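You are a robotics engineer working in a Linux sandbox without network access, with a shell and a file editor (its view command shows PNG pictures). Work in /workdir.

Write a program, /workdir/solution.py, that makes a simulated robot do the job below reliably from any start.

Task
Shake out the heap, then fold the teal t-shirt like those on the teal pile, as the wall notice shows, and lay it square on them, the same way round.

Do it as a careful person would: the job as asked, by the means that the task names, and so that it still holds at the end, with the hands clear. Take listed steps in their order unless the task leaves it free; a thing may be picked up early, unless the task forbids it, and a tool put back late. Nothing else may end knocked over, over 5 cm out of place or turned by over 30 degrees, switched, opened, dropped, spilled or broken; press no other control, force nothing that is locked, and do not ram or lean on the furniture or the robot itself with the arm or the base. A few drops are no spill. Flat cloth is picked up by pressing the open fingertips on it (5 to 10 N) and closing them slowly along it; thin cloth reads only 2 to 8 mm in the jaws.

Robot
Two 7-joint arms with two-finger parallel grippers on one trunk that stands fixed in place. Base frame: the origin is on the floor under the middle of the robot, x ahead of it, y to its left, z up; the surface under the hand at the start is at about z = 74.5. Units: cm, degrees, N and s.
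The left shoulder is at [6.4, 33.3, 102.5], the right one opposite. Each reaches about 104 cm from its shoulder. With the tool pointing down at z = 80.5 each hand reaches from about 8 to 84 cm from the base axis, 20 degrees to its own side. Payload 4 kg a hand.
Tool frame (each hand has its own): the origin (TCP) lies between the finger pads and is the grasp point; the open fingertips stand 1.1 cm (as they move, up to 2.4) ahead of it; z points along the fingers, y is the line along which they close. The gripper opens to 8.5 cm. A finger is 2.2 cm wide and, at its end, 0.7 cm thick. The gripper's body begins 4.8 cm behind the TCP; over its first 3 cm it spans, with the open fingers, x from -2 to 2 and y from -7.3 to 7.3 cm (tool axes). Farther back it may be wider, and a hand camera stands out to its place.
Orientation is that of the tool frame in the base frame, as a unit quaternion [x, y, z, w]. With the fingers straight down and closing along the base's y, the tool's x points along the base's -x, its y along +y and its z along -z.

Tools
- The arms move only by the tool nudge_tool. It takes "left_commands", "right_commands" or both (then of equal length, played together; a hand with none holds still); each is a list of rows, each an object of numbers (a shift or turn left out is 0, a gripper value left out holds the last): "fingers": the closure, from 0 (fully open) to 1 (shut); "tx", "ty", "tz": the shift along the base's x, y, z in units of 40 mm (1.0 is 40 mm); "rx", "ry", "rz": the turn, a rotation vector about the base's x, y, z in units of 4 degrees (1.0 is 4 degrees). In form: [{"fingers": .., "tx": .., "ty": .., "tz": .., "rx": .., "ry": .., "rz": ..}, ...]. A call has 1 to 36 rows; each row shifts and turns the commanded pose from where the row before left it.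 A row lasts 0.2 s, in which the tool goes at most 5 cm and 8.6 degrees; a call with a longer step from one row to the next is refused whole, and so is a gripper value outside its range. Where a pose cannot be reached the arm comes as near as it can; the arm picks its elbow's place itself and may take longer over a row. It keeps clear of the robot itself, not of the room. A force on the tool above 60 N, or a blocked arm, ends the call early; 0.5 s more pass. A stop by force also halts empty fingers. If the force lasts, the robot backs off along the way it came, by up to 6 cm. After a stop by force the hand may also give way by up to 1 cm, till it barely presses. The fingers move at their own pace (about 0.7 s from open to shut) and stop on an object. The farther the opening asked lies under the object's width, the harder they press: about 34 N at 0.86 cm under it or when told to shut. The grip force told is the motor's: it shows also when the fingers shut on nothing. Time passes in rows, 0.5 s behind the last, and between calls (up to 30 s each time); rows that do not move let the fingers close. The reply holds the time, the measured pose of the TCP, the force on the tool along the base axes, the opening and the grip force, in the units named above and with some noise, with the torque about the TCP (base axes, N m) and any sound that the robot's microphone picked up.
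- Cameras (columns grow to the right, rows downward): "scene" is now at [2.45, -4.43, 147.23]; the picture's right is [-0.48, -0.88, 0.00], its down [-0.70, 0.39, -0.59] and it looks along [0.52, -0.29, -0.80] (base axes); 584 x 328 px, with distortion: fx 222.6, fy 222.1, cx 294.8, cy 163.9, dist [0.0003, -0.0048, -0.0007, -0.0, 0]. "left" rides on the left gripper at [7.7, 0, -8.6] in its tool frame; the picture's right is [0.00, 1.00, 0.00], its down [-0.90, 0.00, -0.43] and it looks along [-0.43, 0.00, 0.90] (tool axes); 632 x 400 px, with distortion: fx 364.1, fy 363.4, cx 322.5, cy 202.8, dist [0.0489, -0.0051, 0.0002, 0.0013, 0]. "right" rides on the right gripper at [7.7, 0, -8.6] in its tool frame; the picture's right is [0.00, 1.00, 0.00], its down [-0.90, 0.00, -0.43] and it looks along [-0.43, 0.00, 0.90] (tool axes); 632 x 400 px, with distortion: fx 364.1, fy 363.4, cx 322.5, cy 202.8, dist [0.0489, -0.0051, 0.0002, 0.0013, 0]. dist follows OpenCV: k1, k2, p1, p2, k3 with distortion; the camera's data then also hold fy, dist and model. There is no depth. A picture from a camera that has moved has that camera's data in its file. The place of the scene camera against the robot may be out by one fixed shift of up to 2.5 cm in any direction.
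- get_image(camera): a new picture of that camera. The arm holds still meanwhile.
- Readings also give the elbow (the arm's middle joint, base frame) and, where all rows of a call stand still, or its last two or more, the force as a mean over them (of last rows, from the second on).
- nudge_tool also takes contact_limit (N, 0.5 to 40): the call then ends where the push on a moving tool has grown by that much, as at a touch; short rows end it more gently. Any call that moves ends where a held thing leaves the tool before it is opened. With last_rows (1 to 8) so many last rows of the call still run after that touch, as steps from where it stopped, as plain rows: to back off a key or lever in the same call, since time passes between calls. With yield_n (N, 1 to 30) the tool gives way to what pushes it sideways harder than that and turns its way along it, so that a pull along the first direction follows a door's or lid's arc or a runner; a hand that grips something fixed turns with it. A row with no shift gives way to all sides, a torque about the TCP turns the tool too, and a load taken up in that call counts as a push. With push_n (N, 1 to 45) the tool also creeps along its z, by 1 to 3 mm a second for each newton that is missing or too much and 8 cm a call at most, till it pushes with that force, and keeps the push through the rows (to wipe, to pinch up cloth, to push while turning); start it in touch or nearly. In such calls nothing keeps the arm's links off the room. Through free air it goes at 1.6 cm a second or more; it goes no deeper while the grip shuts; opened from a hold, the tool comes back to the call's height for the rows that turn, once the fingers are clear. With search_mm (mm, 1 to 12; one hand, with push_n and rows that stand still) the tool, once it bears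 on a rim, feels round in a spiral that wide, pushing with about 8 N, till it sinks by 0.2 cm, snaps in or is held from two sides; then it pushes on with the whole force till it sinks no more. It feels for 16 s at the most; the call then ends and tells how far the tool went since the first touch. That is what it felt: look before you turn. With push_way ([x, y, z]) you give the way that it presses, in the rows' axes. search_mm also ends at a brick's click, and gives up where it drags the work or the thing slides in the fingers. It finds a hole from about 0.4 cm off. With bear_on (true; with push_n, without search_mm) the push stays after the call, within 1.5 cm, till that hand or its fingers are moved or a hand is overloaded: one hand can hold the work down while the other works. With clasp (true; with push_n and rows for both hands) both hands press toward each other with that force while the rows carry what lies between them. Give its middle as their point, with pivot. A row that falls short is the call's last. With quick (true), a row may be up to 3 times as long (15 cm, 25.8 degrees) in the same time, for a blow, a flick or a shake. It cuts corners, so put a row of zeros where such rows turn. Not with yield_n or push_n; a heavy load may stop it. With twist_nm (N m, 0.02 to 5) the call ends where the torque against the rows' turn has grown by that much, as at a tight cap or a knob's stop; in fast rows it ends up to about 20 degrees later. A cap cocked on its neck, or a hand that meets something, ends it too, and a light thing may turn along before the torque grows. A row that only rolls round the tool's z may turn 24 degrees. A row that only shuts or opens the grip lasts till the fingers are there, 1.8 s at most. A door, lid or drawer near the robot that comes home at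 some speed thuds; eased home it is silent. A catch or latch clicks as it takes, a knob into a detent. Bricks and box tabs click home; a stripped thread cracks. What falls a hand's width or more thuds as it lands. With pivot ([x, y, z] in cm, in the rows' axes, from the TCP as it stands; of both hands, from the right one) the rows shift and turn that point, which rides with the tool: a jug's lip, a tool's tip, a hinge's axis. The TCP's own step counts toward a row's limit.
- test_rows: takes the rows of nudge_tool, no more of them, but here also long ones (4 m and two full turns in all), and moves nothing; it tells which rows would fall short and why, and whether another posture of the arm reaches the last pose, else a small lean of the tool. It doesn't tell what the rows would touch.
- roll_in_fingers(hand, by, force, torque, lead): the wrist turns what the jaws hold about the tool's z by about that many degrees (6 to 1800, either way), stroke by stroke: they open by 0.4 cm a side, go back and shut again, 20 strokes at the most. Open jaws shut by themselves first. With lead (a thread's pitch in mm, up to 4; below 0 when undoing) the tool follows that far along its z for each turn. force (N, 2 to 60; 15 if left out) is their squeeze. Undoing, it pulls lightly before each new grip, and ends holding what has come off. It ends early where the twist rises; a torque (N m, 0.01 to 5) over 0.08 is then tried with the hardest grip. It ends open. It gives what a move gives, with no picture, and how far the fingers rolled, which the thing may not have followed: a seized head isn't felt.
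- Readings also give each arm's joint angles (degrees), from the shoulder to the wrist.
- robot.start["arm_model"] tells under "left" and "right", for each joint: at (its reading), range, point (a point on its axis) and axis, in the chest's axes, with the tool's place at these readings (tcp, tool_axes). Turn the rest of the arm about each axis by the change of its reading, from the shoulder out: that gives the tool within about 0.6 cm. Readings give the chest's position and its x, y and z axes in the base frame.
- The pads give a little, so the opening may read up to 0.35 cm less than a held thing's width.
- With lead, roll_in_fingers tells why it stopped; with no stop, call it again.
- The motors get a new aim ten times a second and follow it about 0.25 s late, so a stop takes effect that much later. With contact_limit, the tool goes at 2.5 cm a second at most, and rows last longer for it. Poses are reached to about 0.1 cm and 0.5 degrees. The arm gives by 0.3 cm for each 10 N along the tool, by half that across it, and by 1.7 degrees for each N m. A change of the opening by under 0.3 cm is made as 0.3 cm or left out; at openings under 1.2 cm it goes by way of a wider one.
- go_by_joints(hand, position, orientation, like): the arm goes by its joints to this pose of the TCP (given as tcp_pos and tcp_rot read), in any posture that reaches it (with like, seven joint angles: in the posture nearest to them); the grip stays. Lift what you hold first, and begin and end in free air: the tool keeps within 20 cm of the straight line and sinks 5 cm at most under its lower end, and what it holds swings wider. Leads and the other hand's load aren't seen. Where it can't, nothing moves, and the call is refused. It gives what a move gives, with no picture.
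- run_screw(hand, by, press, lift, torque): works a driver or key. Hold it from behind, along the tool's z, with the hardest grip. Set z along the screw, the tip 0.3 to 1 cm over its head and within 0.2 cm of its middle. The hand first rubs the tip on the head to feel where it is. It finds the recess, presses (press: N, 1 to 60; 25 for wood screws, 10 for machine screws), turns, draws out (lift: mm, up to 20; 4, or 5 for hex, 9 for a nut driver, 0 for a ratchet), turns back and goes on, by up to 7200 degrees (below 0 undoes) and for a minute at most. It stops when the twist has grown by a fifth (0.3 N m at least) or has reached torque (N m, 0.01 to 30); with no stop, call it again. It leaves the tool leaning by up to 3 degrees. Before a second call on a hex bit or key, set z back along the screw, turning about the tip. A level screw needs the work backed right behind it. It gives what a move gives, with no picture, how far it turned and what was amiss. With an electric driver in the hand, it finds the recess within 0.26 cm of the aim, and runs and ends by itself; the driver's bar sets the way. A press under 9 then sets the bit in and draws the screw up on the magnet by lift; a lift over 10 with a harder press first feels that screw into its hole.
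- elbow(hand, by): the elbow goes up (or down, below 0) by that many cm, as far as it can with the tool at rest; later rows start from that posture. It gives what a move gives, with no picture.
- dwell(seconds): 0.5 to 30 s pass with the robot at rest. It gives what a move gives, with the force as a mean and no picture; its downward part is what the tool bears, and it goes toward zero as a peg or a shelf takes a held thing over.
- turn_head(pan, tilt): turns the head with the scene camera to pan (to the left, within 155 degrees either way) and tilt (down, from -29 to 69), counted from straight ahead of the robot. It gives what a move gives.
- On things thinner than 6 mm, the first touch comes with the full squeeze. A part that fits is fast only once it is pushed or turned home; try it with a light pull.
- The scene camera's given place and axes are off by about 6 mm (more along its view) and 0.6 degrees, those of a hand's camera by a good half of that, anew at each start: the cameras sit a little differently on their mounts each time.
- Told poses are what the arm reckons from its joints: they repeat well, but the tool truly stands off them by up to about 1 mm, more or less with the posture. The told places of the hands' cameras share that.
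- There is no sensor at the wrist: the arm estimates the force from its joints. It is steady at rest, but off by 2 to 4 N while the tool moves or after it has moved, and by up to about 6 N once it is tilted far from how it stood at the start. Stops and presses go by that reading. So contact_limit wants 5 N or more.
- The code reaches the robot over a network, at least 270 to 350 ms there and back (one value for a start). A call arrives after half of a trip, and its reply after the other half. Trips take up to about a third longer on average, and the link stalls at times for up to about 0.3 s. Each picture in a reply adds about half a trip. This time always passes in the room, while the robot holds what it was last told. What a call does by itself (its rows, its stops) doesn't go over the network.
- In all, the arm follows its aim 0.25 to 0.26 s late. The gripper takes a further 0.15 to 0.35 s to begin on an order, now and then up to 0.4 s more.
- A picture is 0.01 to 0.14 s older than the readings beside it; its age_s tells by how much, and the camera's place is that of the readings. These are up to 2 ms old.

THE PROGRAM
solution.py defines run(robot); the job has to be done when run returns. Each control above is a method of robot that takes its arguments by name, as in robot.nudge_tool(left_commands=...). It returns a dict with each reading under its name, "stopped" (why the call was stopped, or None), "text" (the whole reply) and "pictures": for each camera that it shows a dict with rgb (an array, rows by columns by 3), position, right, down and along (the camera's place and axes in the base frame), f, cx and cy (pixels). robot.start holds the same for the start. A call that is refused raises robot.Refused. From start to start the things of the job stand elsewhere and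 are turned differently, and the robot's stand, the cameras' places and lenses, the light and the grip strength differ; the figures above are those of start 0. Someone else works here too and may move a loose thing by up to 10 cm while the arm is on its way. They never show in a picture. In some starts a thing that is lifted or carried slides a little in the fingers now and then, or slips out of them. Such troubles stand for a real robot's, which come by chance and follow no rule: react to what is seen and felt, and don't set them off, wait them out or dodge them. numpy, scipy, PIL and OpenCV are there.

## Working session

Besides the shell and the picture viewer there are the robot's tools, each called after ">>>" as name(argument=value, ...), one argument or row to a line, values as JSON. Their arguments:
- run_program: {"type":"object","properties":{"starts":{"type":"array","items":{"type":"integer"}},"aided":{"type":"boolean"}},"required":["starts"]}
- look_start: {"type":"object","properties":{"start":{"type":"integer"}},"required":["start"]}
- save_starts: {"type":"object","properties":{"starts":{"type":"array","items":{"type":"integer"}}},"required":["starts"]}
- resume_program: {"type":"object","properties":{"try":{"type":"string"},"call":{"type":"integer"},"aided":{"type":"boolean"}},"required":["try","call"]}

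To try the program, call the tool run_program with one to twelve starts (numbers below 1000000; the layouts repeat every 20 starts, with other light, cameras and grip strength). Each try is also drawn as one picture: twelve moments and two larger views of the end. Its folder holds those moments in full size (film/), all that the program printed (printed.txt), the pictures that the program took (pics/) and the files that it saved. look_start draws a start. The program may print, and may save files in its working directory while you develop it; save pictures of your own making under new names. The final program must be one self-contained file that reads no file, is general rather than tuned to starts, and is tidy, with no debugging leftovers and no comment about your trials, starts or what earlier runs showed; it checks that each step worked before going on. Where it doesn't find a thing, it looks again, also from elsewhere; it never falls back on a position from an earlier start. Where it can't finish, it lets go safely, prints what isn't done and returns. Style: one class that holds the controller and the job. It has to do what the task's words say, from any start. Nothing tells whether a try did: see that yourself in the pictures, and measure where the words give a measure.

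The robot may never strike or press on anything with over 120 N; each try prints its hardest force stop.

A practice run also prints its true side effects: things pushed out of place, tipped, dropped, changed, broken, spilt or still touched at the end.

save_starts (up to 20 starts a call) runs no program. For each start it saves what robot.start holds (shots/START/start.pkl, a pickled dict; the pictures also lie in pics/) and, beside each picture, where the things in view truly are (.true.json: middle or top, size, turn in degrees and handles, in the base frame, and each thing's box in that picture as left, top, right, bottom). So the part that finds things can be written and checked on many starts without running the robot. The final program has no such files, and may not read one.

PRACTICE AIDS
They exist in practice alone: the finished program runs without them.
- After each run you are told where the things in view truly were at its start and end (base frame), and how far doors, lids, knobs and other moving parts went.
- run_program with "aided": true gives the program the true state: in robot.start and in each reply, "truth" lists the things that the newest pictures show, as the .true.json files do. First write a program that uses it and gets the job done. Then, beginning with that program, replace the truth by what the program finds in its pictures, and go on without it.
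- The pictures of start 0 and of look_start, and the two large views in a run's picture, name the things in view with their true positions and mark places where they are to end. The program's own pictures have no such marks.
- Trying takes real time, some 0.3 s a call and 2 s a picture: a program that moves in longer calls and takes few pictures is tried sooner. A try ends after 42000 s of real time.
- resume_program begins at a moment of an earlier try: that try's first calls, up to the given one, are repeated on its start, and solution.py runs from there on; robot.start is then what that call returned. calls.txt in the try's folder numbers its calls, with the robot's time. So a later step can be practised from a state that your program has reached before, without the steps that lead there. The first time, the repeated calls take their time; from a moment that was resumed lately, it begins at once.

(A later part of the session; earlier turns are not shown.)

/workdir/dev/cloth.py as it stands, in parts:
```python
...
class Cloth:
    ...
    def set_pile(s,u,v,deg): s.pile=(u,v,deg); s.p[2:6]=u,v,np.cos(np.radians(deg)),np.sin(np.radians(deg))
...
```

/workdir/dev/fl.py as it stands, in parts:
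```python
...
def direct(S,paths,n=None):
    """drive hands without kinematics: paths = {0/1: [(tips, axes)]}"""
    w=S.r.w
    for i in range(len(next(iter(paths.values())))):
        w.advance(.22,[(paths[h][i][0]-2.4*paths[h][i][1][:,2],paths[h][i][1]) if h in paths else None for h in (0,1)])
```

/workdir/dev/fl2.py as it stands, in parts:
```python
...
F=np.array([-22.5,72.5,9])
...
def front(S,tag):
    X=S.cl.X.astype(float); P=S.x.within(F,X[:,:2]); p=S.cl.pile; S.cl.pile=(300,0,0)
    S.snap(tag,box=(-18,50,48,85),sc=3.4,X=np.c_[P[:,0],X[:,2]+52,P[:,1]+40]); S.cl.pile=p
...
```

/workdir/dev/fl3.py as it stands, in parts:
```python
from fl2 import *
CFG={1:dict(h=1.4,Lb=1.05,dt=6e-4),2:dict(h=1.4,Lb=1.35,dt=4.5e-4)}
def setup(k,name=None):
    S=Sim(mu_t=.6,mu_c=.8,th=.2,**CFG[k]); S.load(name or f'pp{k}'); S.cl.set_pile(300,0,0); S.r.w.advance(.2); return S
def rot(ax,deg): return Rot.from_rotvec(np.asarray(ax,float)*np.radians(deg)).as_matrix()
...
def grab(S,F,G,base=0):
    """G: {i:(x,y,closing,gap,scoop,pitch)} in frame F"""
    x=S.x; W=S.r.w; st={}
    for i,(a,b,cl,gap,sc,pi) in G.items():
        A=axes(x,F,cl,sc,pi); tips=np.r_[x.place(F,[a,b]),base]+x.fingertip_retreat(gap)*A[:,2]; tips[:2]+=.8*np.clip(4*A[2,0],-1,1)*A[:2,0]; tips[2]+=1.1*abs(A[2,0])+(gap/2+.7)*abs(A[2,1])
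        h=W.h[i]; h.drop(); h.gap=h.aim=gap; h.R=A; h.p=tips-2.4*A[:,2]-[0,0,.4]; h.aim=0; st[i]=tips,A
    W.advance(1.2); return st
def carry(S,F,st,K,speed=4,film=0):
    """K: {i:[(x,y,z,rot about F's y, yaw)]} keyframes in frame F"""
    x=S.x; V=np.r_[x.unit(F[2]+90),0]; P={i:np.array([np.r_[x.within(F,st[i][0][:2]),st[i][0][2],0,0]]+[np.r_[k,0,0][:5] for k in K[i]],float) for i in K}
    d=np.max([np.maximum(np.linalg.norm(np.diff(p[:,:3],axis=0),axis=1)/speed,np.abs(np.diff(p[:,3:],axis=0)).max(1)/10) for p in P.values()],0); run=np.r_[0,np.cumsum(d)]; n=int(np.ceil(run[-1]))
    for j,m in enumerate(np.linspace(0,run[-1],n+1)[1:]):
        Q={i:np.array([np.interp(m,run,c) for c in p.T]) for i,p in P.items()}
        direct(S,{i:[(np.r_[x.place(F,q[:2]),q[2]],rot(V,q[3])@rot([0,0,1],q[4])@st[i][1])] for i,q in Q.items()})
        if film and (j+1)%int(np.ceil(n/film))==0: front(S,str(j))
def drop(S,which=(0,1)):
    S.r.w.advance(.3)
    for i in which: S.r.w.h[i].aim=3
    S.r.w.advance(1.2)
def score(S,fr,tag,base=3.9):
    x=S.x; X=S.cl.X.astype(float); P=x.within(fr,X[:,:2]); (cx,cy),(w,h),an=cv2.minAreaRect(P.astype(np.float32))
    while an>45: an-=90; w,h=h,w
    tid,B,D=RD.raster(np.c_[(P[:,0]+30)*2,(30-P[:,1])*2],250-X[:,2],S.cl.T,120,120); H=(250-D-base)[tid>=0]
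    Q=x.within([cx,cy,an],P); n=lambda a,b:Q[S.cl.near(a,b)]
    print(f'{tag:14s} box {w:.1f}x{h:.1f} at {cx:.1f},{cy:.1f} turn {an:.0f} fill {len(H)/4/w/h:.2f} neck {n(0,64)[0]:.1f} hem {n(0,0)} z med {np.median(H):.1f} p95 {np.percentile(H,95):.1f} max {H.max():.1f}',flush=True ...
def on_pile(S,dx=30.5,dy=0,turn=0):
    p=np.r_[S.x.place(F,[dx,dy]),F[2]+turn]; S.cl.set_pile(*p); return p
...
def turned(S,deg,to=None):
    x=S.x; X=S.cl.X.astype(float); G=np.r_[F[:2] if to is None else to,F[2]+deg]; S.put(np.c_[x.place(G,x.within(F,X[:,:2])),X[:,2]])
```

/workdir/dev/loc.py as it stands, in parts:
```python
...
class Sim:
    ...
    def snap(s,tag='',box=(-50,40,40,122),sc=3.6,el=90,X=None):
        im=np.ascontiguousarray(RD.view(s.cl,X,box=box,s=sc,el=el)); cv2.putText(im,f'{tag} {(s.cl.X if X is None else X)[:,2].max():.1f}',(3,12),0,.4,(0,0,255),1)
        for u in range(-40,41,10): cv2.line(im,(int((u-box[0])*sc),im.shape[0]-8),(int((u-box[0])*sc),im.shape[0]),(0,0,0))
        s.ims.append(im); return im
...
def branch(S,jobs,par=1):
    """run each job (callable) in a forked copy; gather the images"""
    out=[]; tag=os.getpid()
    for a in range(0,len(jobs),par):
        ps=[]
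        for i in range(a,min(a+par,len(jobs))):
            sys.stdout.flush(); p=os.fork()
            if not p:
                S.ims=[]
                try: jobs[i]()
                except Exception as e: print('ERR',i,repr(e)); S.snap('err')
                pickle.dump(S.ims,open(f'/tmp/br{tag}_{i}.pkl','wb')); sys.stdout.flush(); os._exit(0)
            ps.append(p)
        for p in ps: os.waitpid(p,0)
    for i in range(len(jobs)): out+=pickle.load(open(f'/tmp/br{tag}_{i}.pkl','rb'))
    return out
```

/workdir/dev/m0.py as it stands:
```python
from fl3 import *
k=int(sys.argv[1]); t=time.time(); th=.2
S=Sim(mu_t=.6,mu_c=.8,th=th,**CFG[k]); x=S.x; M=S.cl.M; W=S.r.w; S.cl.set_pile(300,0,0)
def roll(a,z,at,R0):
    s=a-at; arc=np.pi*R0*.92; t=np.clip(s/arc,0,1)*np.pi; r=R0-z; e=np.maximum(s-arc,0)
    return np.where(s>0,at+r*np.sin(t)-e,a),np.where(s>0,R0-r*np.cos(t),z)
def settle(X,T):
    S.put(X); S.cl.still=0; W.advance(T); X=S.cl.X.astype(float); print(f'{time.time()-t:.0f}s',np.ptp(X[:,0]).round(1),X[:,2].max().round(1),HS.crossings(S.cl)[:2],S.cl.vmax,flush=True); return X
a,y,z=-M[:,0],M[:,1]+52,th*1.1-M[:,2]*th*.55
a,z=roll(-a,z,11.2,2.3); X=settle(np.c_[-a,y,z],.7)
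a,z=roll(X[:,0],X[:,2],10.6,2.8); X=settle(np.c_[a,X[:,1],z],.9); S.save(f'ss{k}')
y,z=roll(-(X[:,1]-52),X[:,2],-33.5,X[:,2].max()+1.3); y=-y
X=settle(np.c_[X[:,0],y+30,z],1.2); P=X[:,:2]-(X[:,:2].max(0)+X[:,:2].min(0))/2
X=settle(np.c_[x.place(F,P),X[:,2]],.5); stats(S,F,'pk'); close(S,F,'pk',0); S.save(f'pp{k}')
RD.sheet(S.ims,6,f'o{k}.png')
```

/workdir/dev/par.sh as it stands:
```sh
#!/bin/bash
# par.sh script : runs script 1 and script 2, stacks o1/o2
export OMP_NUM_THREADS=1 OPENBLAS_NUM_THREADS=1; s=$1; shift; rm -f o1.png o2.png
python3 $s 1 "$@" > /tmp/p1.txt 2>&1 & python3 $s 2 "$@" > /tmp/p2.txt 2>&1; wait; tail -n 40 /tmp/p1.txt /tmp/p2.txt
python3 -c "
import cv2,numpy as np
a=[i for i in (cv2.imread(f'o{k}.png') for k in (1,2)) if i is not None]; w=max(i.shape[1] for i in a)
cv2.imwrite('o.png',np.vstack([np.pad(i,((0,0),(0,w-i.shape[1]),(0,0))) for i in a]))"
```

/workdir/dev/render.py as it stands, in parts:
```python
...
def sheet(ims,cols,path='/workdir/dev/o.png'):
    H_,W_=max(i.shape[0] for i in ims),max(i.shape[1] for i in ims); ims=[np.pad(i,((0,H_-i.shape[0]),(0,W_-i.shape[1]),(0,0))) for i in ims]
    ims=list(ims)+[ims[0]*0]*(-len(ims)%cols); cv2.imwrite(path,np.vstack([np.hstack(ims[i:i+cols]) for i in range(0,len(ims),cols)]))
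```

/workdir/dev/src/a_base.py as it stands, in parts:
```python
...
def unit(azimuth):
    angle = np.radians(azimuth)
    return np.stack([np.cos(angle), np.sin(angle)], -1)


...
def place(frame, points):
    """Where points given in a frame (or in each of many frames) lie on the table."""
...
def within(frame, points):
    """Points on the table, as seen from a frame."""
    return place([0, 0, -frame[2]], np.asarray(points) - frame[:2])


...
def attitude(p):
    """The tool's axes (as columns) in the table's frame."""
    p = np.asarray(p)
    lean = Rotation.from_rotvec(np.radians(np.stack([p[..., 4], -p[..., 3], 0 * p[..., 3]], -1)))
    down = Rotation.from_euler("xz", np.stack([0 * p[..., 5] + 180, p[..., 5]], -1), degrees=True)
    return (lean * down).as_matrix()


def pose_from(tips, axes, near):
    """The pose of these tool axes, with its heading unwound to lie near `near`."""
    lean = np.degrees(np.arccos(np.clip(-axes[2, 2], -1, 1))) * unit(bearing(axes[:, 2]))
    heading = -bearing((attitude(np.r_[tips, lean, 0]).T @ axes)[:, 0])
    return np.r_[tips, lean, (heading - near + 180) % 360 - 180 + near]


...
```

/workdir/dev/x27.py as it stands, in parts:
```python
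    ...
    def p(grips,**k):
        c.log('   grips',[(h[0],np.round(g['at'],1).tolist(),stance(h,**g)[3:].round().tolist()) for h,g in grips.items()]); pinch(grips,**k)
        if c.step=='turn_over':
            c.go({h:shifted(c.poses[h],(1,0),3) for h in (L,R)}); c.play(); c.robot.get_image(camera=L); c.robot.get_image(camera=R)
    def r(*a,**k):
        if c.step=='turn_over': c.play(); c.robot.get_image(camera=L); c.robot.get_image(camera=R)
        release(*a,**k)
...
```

View /workdir/dev/o.png

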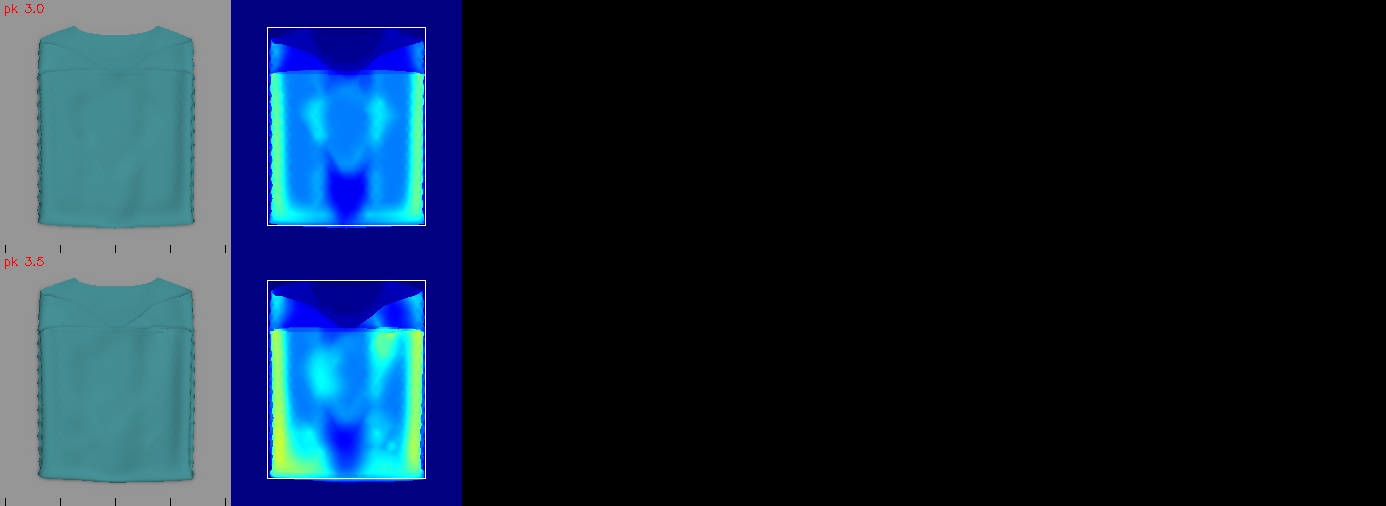

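```bash
cd /workdir/dev; sed -i 's/2:dict(h=1.4,Lb=1.35,dt=4.5e-4)/2:dict(h=1.4,Lb=1.3,dt=4e-4)/' fl3.py
cat >> fl3.py <<'E'
import signal
def run(S,J,k,cols=6,limit=100):
    def lim(j):
        def g():
            def late(*a): raise TimeoutError
            signal.signal(signal.SIGALRM,late); signal.alarm(limit); t=time.time(); j(); print(f'    {time.time()-t:.0f}s',flush=True)
        return g
    RD.sheet(branch(S,[lim(j) for j in J]),cols,f'o{k}.png')
E
cat > m1.py <<'E'
from fl3 import *
k=int(sys.argv[1]); S=setup(k); x=S.x; pile=on_pile(S,30.8)
def side(tag,Ly=-14.5,Ry=5,rl=0,rr=53,prof=((.1,9),(.27,17),(.6,19),(.8,19),(1,6.8)),bite=2.35,gap=5.5,scoop=18,inset=2.5,rs=None):
    def j():
        st=grab(S,F,{0:(-14.3+bite,Ly,0,gap,scoop,25),1:(-14.3+bite,Ry,0,gap,scoop,25)}); a=-14.3+bite; e=30.8+14.3-inset
        carry(S,F,st,{i:[(a+(e-a)*s,y,z,r*(rs[n] if rs else s)) for n,(s,z) in enumerate(prof)] for i,y,r in((0,Ly,rl),(1,Ry,rr))}); drop(S); score(S,pile,tag)
    return j
def end(tag,prof,r=(0,0)):
    def j():
        turned(S,-90); p=np.r_[x.place(F,[38.5,0]),F[2]+90]; S.cl.set_pile(*p)
        st=grab(S,F,{0:(-16.2,-11.5,0,5.5,18,25),1:(-16.2,11.5,0,5.5,18,25)})
        carry(S,F,st,{i:[(a,y,z,r[i]*n/(len(prof)-1)) for n,(a,z) in enumerate(prof)] for i,y in((0,-11.5),(1,11.5))}); drop(S); score(S,p,tag)
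    return j
if __name__=='__main__':
  J=[side('027'),side('both85',rl=85,rr=85),
   end('end hang',((-6,16),(10,36),(18,41),(21,36),(50,10),(54,6.5)),(30,60)),end('end low',((-10,10),(2,20),(20,24),(40,20),(54,6.5)),(30,60))]
  run(S,J,k,8)
E
time timeout 450 ./par.sh m1.py
```

```text
==> /tmp/p1.txt <==
027            box 32.8x34.5 at 2.1,-2.0 turn 8 fill 0.86 neck -1.0 hem [4.4 9.8] z med 1.6 p95 2.6 max 3.3
    27s
both85         box 32.0x35.4 at 1.1,-1.5 turn 5 fill 0.89 neck -0.6 hem [ 3.7 10.1] z med 1.7 p95 2.5 max 3.0
    34s
ERR 2 TimeoutError()
ERR 3 TimeoutError()

==> /tmp/p2.txt <==
027            box 32.6x36.2 at 4.0,-3.1 turn 15 fill 0.86 neck -1.0 hem [3.6 9.5] z med 1.6 p95 2.8 max 3.2
    42s
both85         box 32.1x36.2 at 1.3,-2.2 turn 7 fill 0.89 neck -0.0 hem [3.7 9.9] z med 1.7 p95 2.6 max 2.8
    45s
end hang       box 37.6x35.5 at -1.7,-5.2 turn 4 fill 0.76 neck 2.1 hem [0.2 6.5] z med 1.9 p95 3.1 max 3.5
    63s
end low        box 36.8x35.4 at 0.2,-6.8 turn 14 fill 0.75 neck 2.1 hem [-0.2  9.7] z med 2.1 p95 3.5 max 4.2
    66s
real	4m23.262s
user	7m57.374s
sys	0m0.768s
```

View /workdir/dev/o.png

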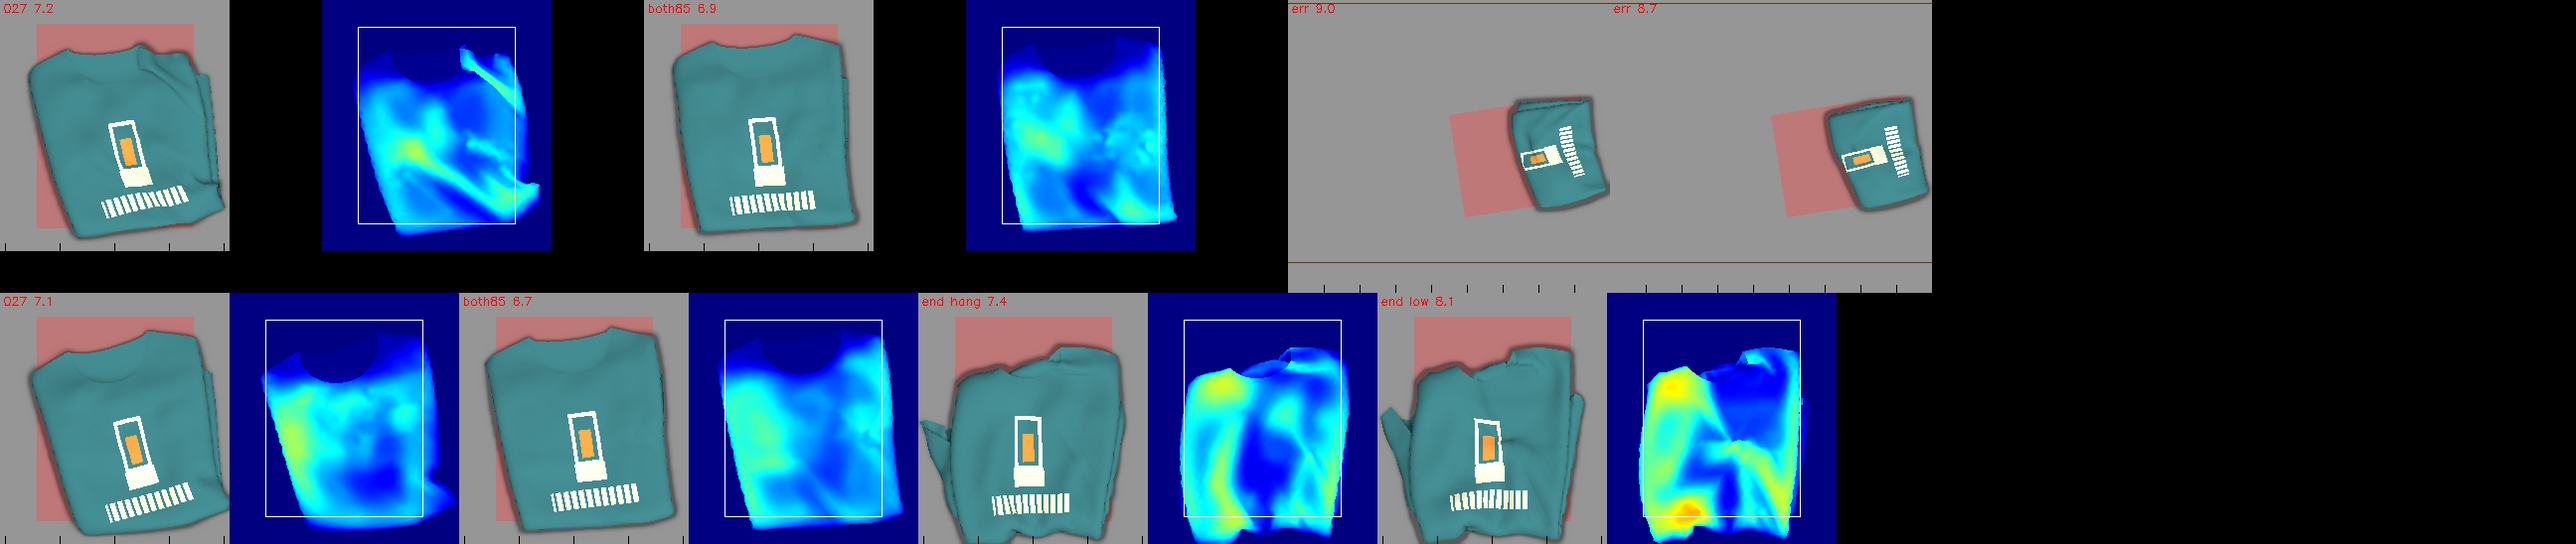

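```bash
cd /workdir/dev
cat >> fl3.py <<'E'
def frames(S,F,K,speed=4,film=0):
    """K: {i:[(x,y,z,A)]} keyframes incl. the start; A = tool axes"""
    from scipy.spatial.transform import Slerp
    x=S.x; P={i:np.array([k[:3] for k in K[i]],float) for i in K}; Rs={i:Rot.from_matrix([k[3] for k in K[i]]) for i in K}
    d=np.max([np.maximum(np.linalg.norm(np.diff(P[i],axis=0),axis=1)/speed,np.degrees((Rs[i][1:]*Rs[i][:-1].inv()).magnitude())/12) for i in K],0)+1e-6; run=np.r_[0,np.cumsum(d)]; n=int(np.ceil(run[-1])); sl={i:Slerp(run,Rs[i]) for i in K}
    for j,m in enumerate(np.linspace(0,run[-1]-1e-9,n+1)[1:]):
        Q={i:np.array([np.interp(m,run,c) for c in p.T]) for i,p in P.items()}
        direct(S,{i:[(np.r_[x.place(F,q[:2]),q[2]],sl[i](m).as_matrix())] for i,q in Q.items()})
        if film and (j+1)%int(np.ceil(n/film))==0: front(S,str(j))
PROF=((.1,9),(.27,17),(.6,19),(.8,19),(1,6.8))
def flip(S,tag,Lg=(2.35,4,0,5.5,18,25),Rg=(2.35,23.5,0,5.5,18,25),roll=0,rolls=(.12,.33,.6,.75,1),rr=83,rs=(.1,.27,.6,.8,1),prof=PROF,Lend=(0,0),Rend=(0,0),gap=2.2,lean=(17,28),Lz=0,film=0,post=None,w=28.6):
    """grips: (from left edge, from fold, closing, gap, scoop, pitch)"""
    def j():
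        x=S.x; pile=on_pile(S,w/2+14.3+gap); V=np.r_[x.unit(F[2]+90),0]
        st=grab(S,F,{i:(g[0]-w/2,g[1]-18.6,*g[2:]) for i,g in enumerate((Lg,Rg))}); K={}
        for i,(g,de) in enumerate(((Lg,Lend),(Rg,Rend))):
            tips,A=st[i]; a=np.r_[x.within(F,tips[:2]),tips[2]]; e=np.array([w/2+gap+28.6-g[0]+de[0],a[1]+de[1]]); K[i]=[(*a,A)]; p0=x.pose_from(tips,A,90)
            for n,(s,z) in enumerate(prof):
                B=rot(V,rr*rs[n])@A if i else x.attitude(np.r_[0,0,0,p0[3:5]+s*(lean-p0[3:5]),p0[5]-roll*rolls[n]])
                K[i].append((*(a[:2]+s*(e-a[:2])),z+(0 if i else Lz*np.sin(np.pi*s)),B))
        frames(S,F,K,film=film); drop(S); score(S,pile,tag)
        if post: post(pile); score(S,pile,tag+'+')
    return j
E
cat > m2.py <<'E'
from fl3 import *
k=int(sys.argv[1]); S=setup(k)
J=[flip(S,'side R83'),flip(S,'end180',Lg=(3,2,90,5,25,0),roll=170),flip(S,'diag90',Lg=(2,2,45,5,25,0),roll=90),flip(S,'end90',Lg=(2.5,2,90,5,25,0),roll=90),flip(S,'side y9',Lg=(2.35,9,0,5.5,18,25)),flip(S,'side -45',Lg=(2.35,3,0,5.5,18,25),roll=60)]
run(S,J,k,6,80)
E
time timeout 500 ./par.sh m2.py
```

```text
==> /tmp/p1.txt <==
side R83       box 33.3x35.0 at 1.5,-1.9 turn 11 fill 0.84 neck -0.1 hem [4.4 9.7] z med 1.6 p95 2.4 max 3.4
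    44s
end180         box 32.6x34.6 at 0.2,-1.0 turn -1 fill 0.88 neck -1.4 hem [3.8 9.9] z med 1.6 p95 2.6 max 3.3
    36s
diag90         box 32.4x34.9 at 0.9,-1.7 turn 4 fill 0.88 neck -1.4 hem [3.9 9.7] z med 1.7 p95 2.4 max 2.8
    38s
end90          box 32.2x35.5 at 1.4,-1.8 turn 6 fill 0.86 neck -1.2 hem [3.8 9.8] z med 1.6 p95 2.4 max 2.9
    43s
side y9        box 30.7x35.1 at 2.6,-1.5 turn 9 fill 0.87 neck -0.6 hem [3.  9.7] z med 1.7 p95 2.7 max 3.0
    61s
side -45       box 32.0x35.4 at 1.4,-1.3 turn 7 fill 0.88 neck -0.8 hem [3.9 9.8] z med 1.6 p95 2.5 max 3.2
    35s

==> /tmp/p2.txt <==
side R83       box 31.8x36.1 at 2.7,-2.2 turn 13 fill 0.88 neck -0.2 hem [3.8 9.1] z med 1.7 p95 2.5 max 2.7
    58s
ERR 1 TimeoutError()
diag90         box 33.2x36.4 at 2.5,-2.0 turn 9 fill 0.86 neck -1.2 hem [3.5 8.4] z med 1.6 p95 2.5 max 2.8
    55s
end90          box 32.4x36.5 at 2.2,-2.2 turn 9 fill 0.87 neck -0.8 hem [3.7 8.8] z med 1.9 p95 2.6 max 3.2
    53s
side y9        box 31.7x35.9 at 2.6,-0.8 turn 7 fill 0.88 neck -0.4 hem [3.6 8.9] z med 1.7 p95 3.2 max 3.9
    60s
side -45       box 32.9x36.0 at 1.9,-2.0 turn 10 fill 0.88 neck -0.6 hem [3.9 8.7] z med 1.6 p95 2.6 max 4.5
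    53s
real	6m4.408s
user	9m48.978s
sys	0m1.400s
```

View /workdir/dev/o.png

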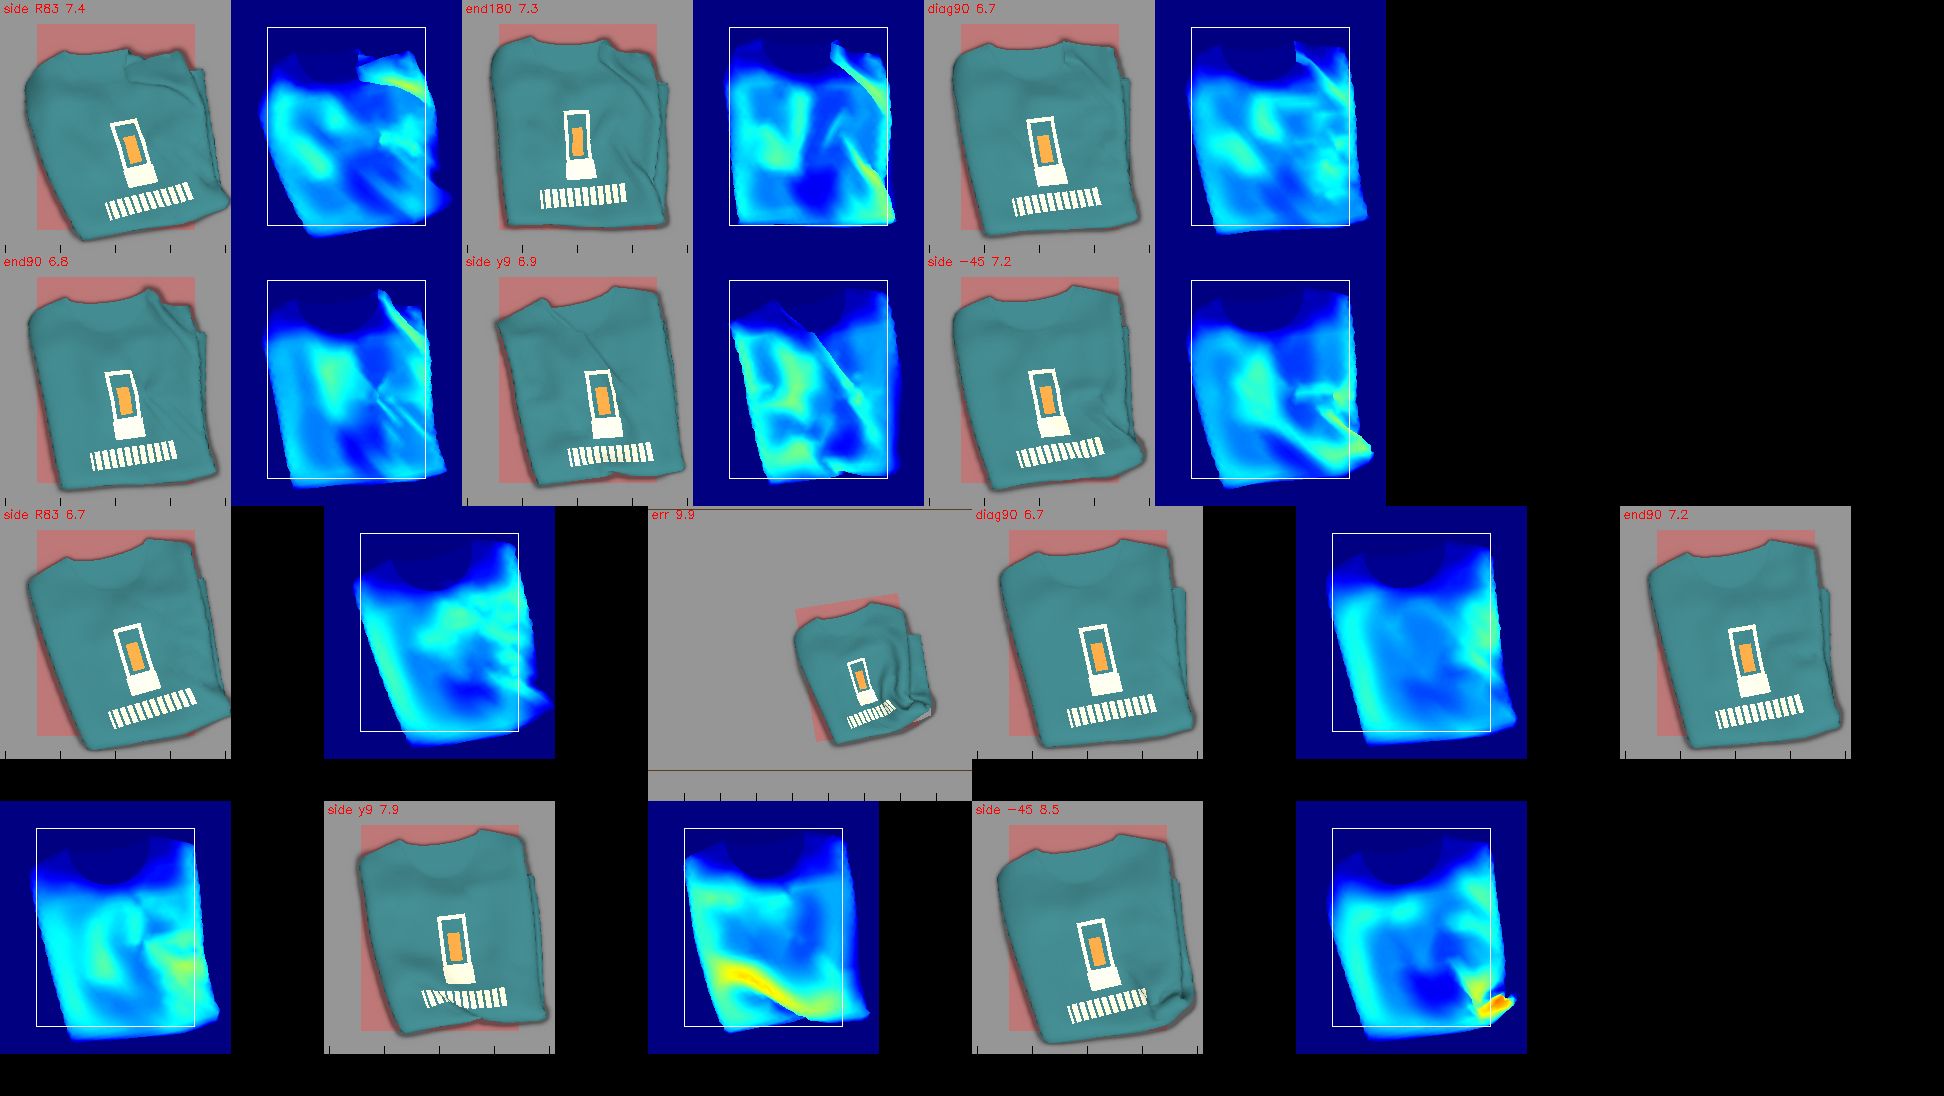

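```bash
cd /workdir/dev; ps aux | grep python | grep -v grep | head -5
python3 - <<'E'
s=open('loc.py').read()
s=s.replace("except Exception as e: print('ERR',i,repr(e)); S.snap('err')","except Exception as e: print('ERR',i,repr(e)); S.ims+=[np.zeros((20,20,3),np.uint8)]*2")
open('loc.py','w').write(s)
E
cat > m3.py <<'E'
from fl3 import *
k=int(sys.argv[1]); S=setup(k); D=dict(Lg=(2,2,45,5,25,0),roll=90)
J=[flip(S,'low13',**D,prof=((.1,7),(.27,12),(.6,13),(.8,13),(1,6.8))),
   flip(S,'low10',**D,prof=((.1,6),(.27,9),(.6,10),(.8,10),(1,6.8)),rs=(.2,.6,.9,1,1)),
   flip(S,'R26',**D,Rg=(2.35,26.5,0,5.5,18,25),Lend=(-2,0),Rend=(0,.5)),
   flip(S,'hi23',**D,prof=((.1,10),(.27,20),(.55,24),(.7,22),(1,6.8)),Lend=(-2,0)),
   flip(S,'Llow',**D,Lz=-4,Lend=(-2,0)),
   flip(S,'Lhigh',**D,Lz=4,Lend=(-2,0),prof=((.1,8),(.27,14),(.6,16),(.8,16),(1,6.8)))]
run(S,J,k,6,85)
E
time timeout 540 ./par.sh m3.py
```

```text
==> /tmp/p1.txt <==
low13          box 31.8x35.6 at 1.6,-1.8 turn 5 fill 0.85 neck -1.6 hem [3.5 9.9] z med 1.6 p95 2.3 max 2.9
    31s
low10          box 31.0x35.6 at 1.7,-1.6 turn 4 fill 0.87 neck -1.6 hem [3.3 9.7] z med 1.6 p95 2.1 max 2.7
    32s
R26            box 32.8x34.9 at 0.6,-0.8 turn 0 fill 0.88 neck -0.9 hem [ 4.4 10. ] z med 1.6 p95 2.4 max 2.9
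    27s
hi23           box 33.4x34.9 at 0.0,-1.2 turn 2 fill 0.90 neck -0.7 hem [4.3 9.9] z med 1.4 p95 2.6 max 2.9
    28s
Llow           box 32.0x35.4 at 0.7,-1.1 turn 2 fill 0.89 neck -0.8 hem [3.9 9.9] z med 1.7 p95 2.5 max 3.0
    28s
Lhigh          box 32.4x34.7 at 0.5,-1.3 turn 1 fill 0.87 neck -1.4 hem [ 3.6 10. ] z med 1.7 p95 2.6 max 3.3
    28s

==> /tmp/p2.txt <==
low13          box 33.5x36.6 at 2.6,-2.8 turn 12 fill 0.84 neck -0.7 hem [4.1 9. ] z med 1.5 p95 2.6 max 3.2
    48s
low10          box 31.9x36.7 at 2.6,-2.3 turn 9 fill 0.86 neck -1.0 hem [3.4 8.8] z med 1.6 p95 2.4 max 2.7
    37s
R26            box 33.2x36.4 at 2.3,-1.2 turn 5 fill 0.86 neck -0.8 hem [3.9 8.6] z med 1.7 p95 2.9 max 3.7
    38s
hi23           box 33.9x36.0 at 1.5,-2.3 turn 11 fill 0.86 neck -0.1 hem [4.4 8.6] z med 1.5 p95 3.5 max 5.1
    67s
Llow           box 33.7x36.2 at 1.6,-1.7 turn 7 fill 0.86 neck -0.6 hem [4.1 8.7] z med 1.6 p95 2.5 max 3.7
    53s
Lhigh          box 33.7x36.2 at 1.2,-1.6 turn 5 fill 0.87 neck -0.5 hem [3.9 8.5] z med 1.6 p95 2.7 max 3.9
    41s
real	4m50.375s
user	7m43.496s
sys	0m1.319s
```

View /workdir/dev/o.png

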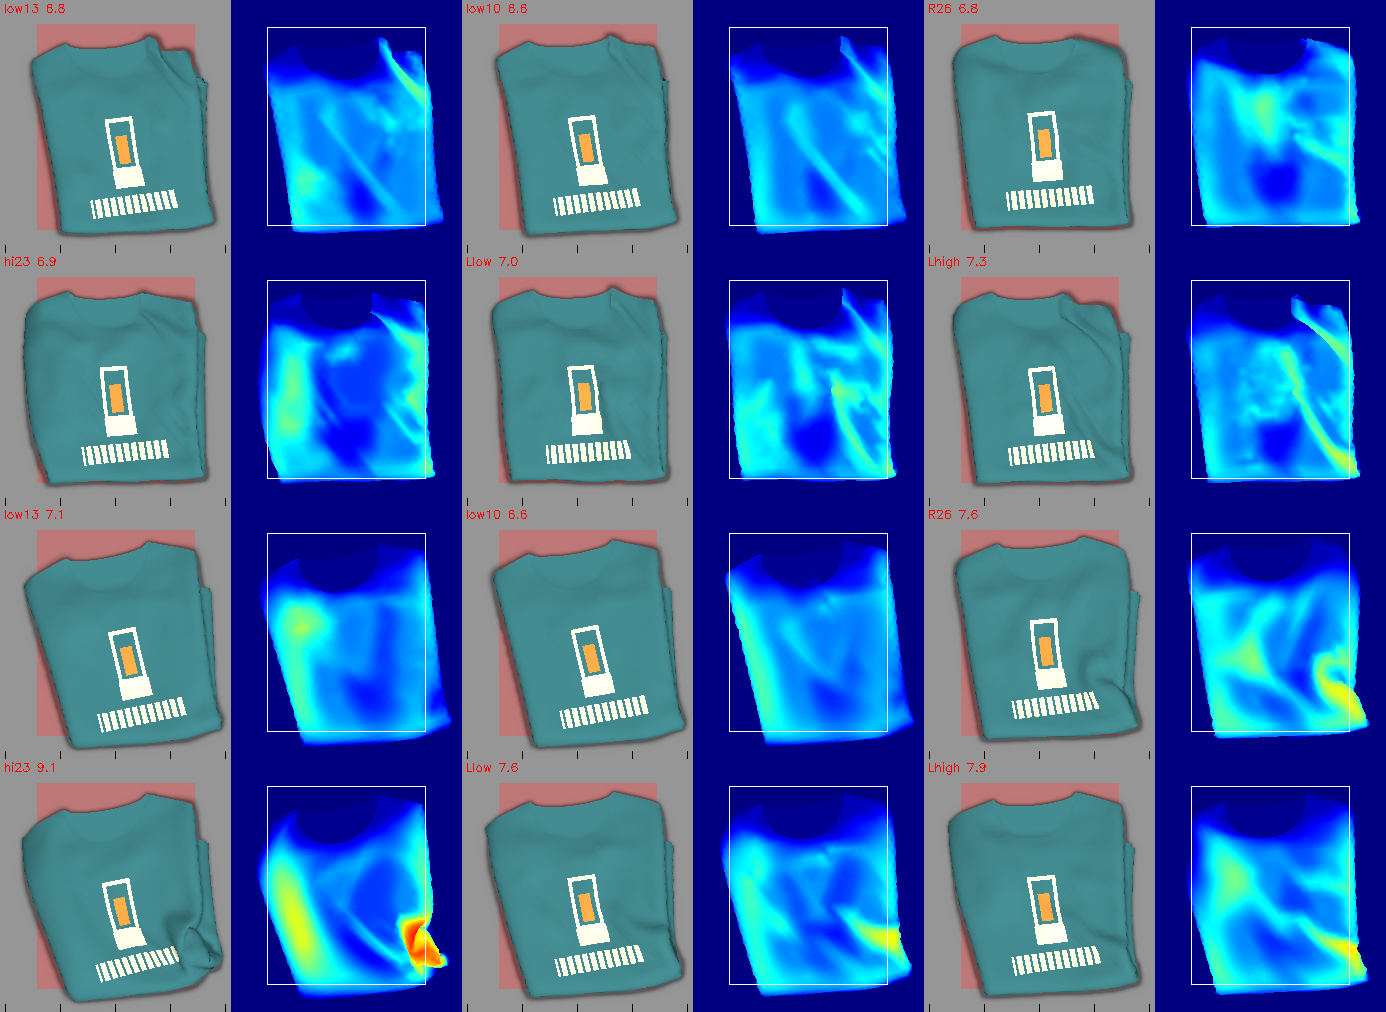

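```bash
cd /workdir/dev; grep -n -A14 "def lay_by_a_side" src_027/d*.py | tail -3; grep -n -B1 -A12 "self.pinch({R: sleeve_top\|self.pinch({R: dict(at=place" src_027/d1*.py src_027/d_*.py 2>/dev/null | head -40; grep -h "box find_package" ../runs/027*/log.txt; cat dry2.py script.py sub.py
```

```text
src_027/d1_open.py-60-
src_027/d1_open.py-61-    def lay_to_the_right(self):
src_027/d1_open.py-62-        """Hang the shirt from the side that the hands hold, and lay it down with that side on the right."""
src_027/d1_open.py-57-        self.end = None
src_027/d1_open.py:58:        self.pinch({R: dict(at=place(frame, [-26.4, 53.8]), closing=frame[2] + 15, gap=5.5, pitch=10)})
src_027/d1_open.py-59-        self.lay_to_the_right()
src_027/d1_open.py-60-
src_027/d1_open.py-61-    def lay_to_the_right(self):
src_027/d1_open.py-62-        """Hang the shirt from the side that the hands hold, and lay it down with that side on the right."""
src_027/d1_open.py-63-        self.go({L: [pose((-35, 50), 22, 90, 35), pose((-42, 56.5), 57, 95, 55)],
src_027/d1_open.py-64-                 R: [pose((-14, 94.5), 26, 90, 50), pose((-32, 104.5), 62, 115, 80)]})
src_027/d1_open.py-65-        self.creep({L: 0, R: 0}, 2)
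src_027/d1_open.py-66-        self.go({L: [pose((7, 54), 10, 70, 30), pose((14, 53.5), 4, 65, 30)],
src_027/d1_open.py-67-                 R: [pose((22, 101), 11, 85, 25), pose((30, 100.5), 4, 80, 20)]})
src_027/d1_open.py-68-        self.release((L, R), 0, gap=4.5)
   box find_package [-12.7  66.5  -1.5] [31.57, 37.33]
   box find_package [-21.1  71.6   7. ] [31.98, 37.61]
   box find_package [-12.1  66.1   0. ] [31.75, 37.78]
   box find_package [-21.4  71.7   8.5] [32.46, 39.17]
   box find_package [-12.1  66.6  -3. ] [30.25, 37.26]
   box find_package [-21.   71.8   6. ] [30.71, 37.52]
   box find_package [-12.5  65.6  -0.5] [31.53, 35.76]
   box find_package [-21.8  71.3   8.5] [31.97, 37.12]
   box find_package [-10.6  66.7  -3. ] [28.42, 37.23]
   box find_package [-21.9  72.    7.5] [28.66, 37.36]
"""dry2.py START [end.json]: kinematic run of solution.py with drawn pictures"""
import sys,os,json,importlib.util
sys.path.insert(0,'/workdir/dev'); os.environ['DRY']='1'; os.environ['START']=sys.argv[1]
from mock import *
import cv2
sp=importlib.util.spec_from_file_location('sol','/workdir/solution.py'); x=importlib.util.module_from_spec(sp); sp.loader.exec_module(x)
class M(Mock):
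    things={}
    def nudge_tool(s,**k):
        r=Mock.nudge_tool(s,**k); r['text']+=f"clear {s.clear} j6 {np.round(s.j6)} dq {s.dq:.0f}"*bool(s.clear[0]<14 or s.j6[0]<9 or s.dq>22 or s.j6[1]>112); return r
    def rep(s):
        r=Mock.rep(s)
        for h in s.arm:
            c,Rm,_,_=s.arm[h].fk(s.q[h]); z=c[2]-74.5+(2.4-x.fingertip_retreat(s.gap[h]))*Rm[2,2]-1.1*abs(Rm[2,0])-(s.gap[h]/2+.7)*abs(Rm[2,1]); r[h+'_ft_force']=np.array([0,0,max(0,-24*z)])
        return r
    def elbow(s,hand,by):
        c,Rm,_,_=s.arm[hand].fk(s.q[hand]); s.q[hand]=s.arm[hand].ik(c,Rm,s.q[hand],n=150,up=.5)[0]; s.t+=2; return s.rep()
    def get_image(s,camera):
        p=dict(s.start['pictures'][camera]); s.t+=.4
        if camera!='scene':
            c,Rm,_,_=s.arm[camera].fk(s.q[camera]); p.update(position=c+Rm@[7.7,0,-8.6],right=Rm@[0,1,0],down=Rm@[-.903,0,-.43],along=Rm@[-.43,0,.903])
        im=np.full(p['rgb'].shape,(150,160,158),np.uint8)
        for poly,z in s.things.values():
            P=x.outline(np.r_[poly,poly[:1]])[0]; cv2.fillPoly(im,[(np.stack(x.project(p,np.c_[P,0*P[:,0]+z]),1).clip(-3e3,3e3)*8).astype(np.int32)],(40,110,115),shift=3)
        p['rgb']=im; return {'pictures':{camera:p}}
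m=M(int(sys.argv[1]))
if len(sys.argv)>2:
    st=json.load(open(sys.argv[2]))
    for h in ('left','right'): m.q[h]=np.array(st[h+'_joint angles'],float); m.gap[h]=st[h+'_finger_gap']
    m.start={**m.start,**m.rep(),'pictures':m.start['pictures']}
def slab(F,w=28.6,h=37.2): return x.place(F,np.array([(-1,-1),(1,-1),(1,1),(-1,1)])*[w/2,h/2])
half=np.array([x.HEM,x.PIT,x.CUFF,x.TIP,x.SLEEVE_TOP,x.SHOULDER_END,x.NECK]); SHIRT=np.r_[half,[(0,64.5)],half[::-1]*[-1,1]]
def after(name,f):
    if hasattr(x.ShirtFolder,name):
        o=getattr(x.ShirtFolder,name)
        def w(c,*a,**k): r=o(c,*a,**k); f(c,*a); return r
        w.__name__=name; setattr(x.ShirtFolder,name,w)
m.things['pile']=slab(eval(os.environ.get('PILE','(65.7,76.2,-4)'))),3.3
after('push_pile',lambda c,g:m.things.update(pile=(slab(g),3.3)))
if os.path.exists('/workdir/dev/script.py'): exec(open('/workdir/dev/script.py').read())
os.makedirs('/tmp/dry',exist_ok=True); os.chdir('/tmp/dry'); x.run(m)
src=open('/workdir/solution.py').read()
def put(P,z=.5): m.things['shirt']=(np.array(P,float),z)
A=int(sys.argv[1]) in (0,3,5,6,8,9,11,12,15,18,19)
blob=np.array([(-11,73)])+13*x.unit(np.arange(0,360,30)); tip=np.array((.3,63) if A else (-24,85.)); d=x.unit(x.bearing(tip-(-11,73))+90)
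hull=cv2.convexHull(blob.astype(np.float32))[:,0]
if len(sys.argv)<=2:
    put(hull,1); m.things['lobe']=(np.array([(-11,73)+4*d,tip+(tip-(-11,73))*.2+3*d,tip+(tip-(-11,73))*.2-3*d,(-11,73)-4*d]),1)
else: put(slab((-9.3,69,-6),30.5,35.2),1.)
def f(c): m.things.pop('lobe',None); put([(-36,62),(-20,56),(20,60),(28,64),(20,68),(-20,74)],1)
after('hang_and_shake',f)
def f(c):
    corner,tip=c.poses[x.L][:2],c.poses[x.R][:2]; turn=x.bearing(tip-corner)-x.bearing(np.add(x.TIP,x.HEM))
    F=np.r_[corner-x.place([0,0,turn],[2.5-x.HEM[0],3]),turn]; print('diag',F); put(x.place(F,SHIRT))
after('spread_by_the_ends',f)
after('lay_to_the_right',lambda c:put(x.place([-3,51.5,-6],SHIRT)))
after('lay_face_down',lambda c:put(x.place(x.LAID,np.c_[np.maximum(SHIRT[:,0],-14.3),SHIRT[:,1]])))
after('fold_right_side',lambda c:put(x.place(x.LAID,np.c_[np.clip(SHIRT[:,0],-14.3,14.8),SHIRT[:,1]])))
after('fold_hem',lambda c:put(slab((-11.5,65.5,-1),28.8,36.5),1.))
after('slide_package',lambda c:put(slab(x.PACKAGE,28.8,36.5),1.))
after('turn_over',lambda c,*a:m.things.pop('shirt',0))
FAIL=os.environ.get('FAIL')
if FAIL:
    name,nth=FAIL.split(':'); cnt=[0]; nt=M.nudge_tool
    def bad(s,**k):
        r=nt(s,**k); f=sys._getframe(); names=[]
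        while f: names.append(f.f_code.co_name); f=f.f_back
        if name in names:
            cnt[0]+=1
            if cnt[0]==int(nth): r['stopped']='test'; r['text']='stopped in row 3: test'
        return r
    M.nudge_tool=bad
    def heap(c):
        if c.stacked: return
        m.things['shirt']=(hull+(-14,0),1); m.things['lobe']=(np.array([(-25,73)+4*d,tip+(tip-(-11,73))*.2+3*d-(14,0),tip+(tip-(-11,73))*.2-3*d-(14,0),(-25,73)-4*d]),1)
    after('let_go',heap)
def sub(f,a,b):
    f='/workdir/dev/'+f; s=open(f).read(); assert s.count(a)==1,(f,a,s.count(a)); open(f,'w').write(s.replace(a,b))
A,B,C,D1,D2,E_,F,G=('src/'+n for n in 'a_base.py b_ctl.py c_grip.py d1_open.py d2_fold.py e_pile.py f_stack.py g_job.py'.split())
```

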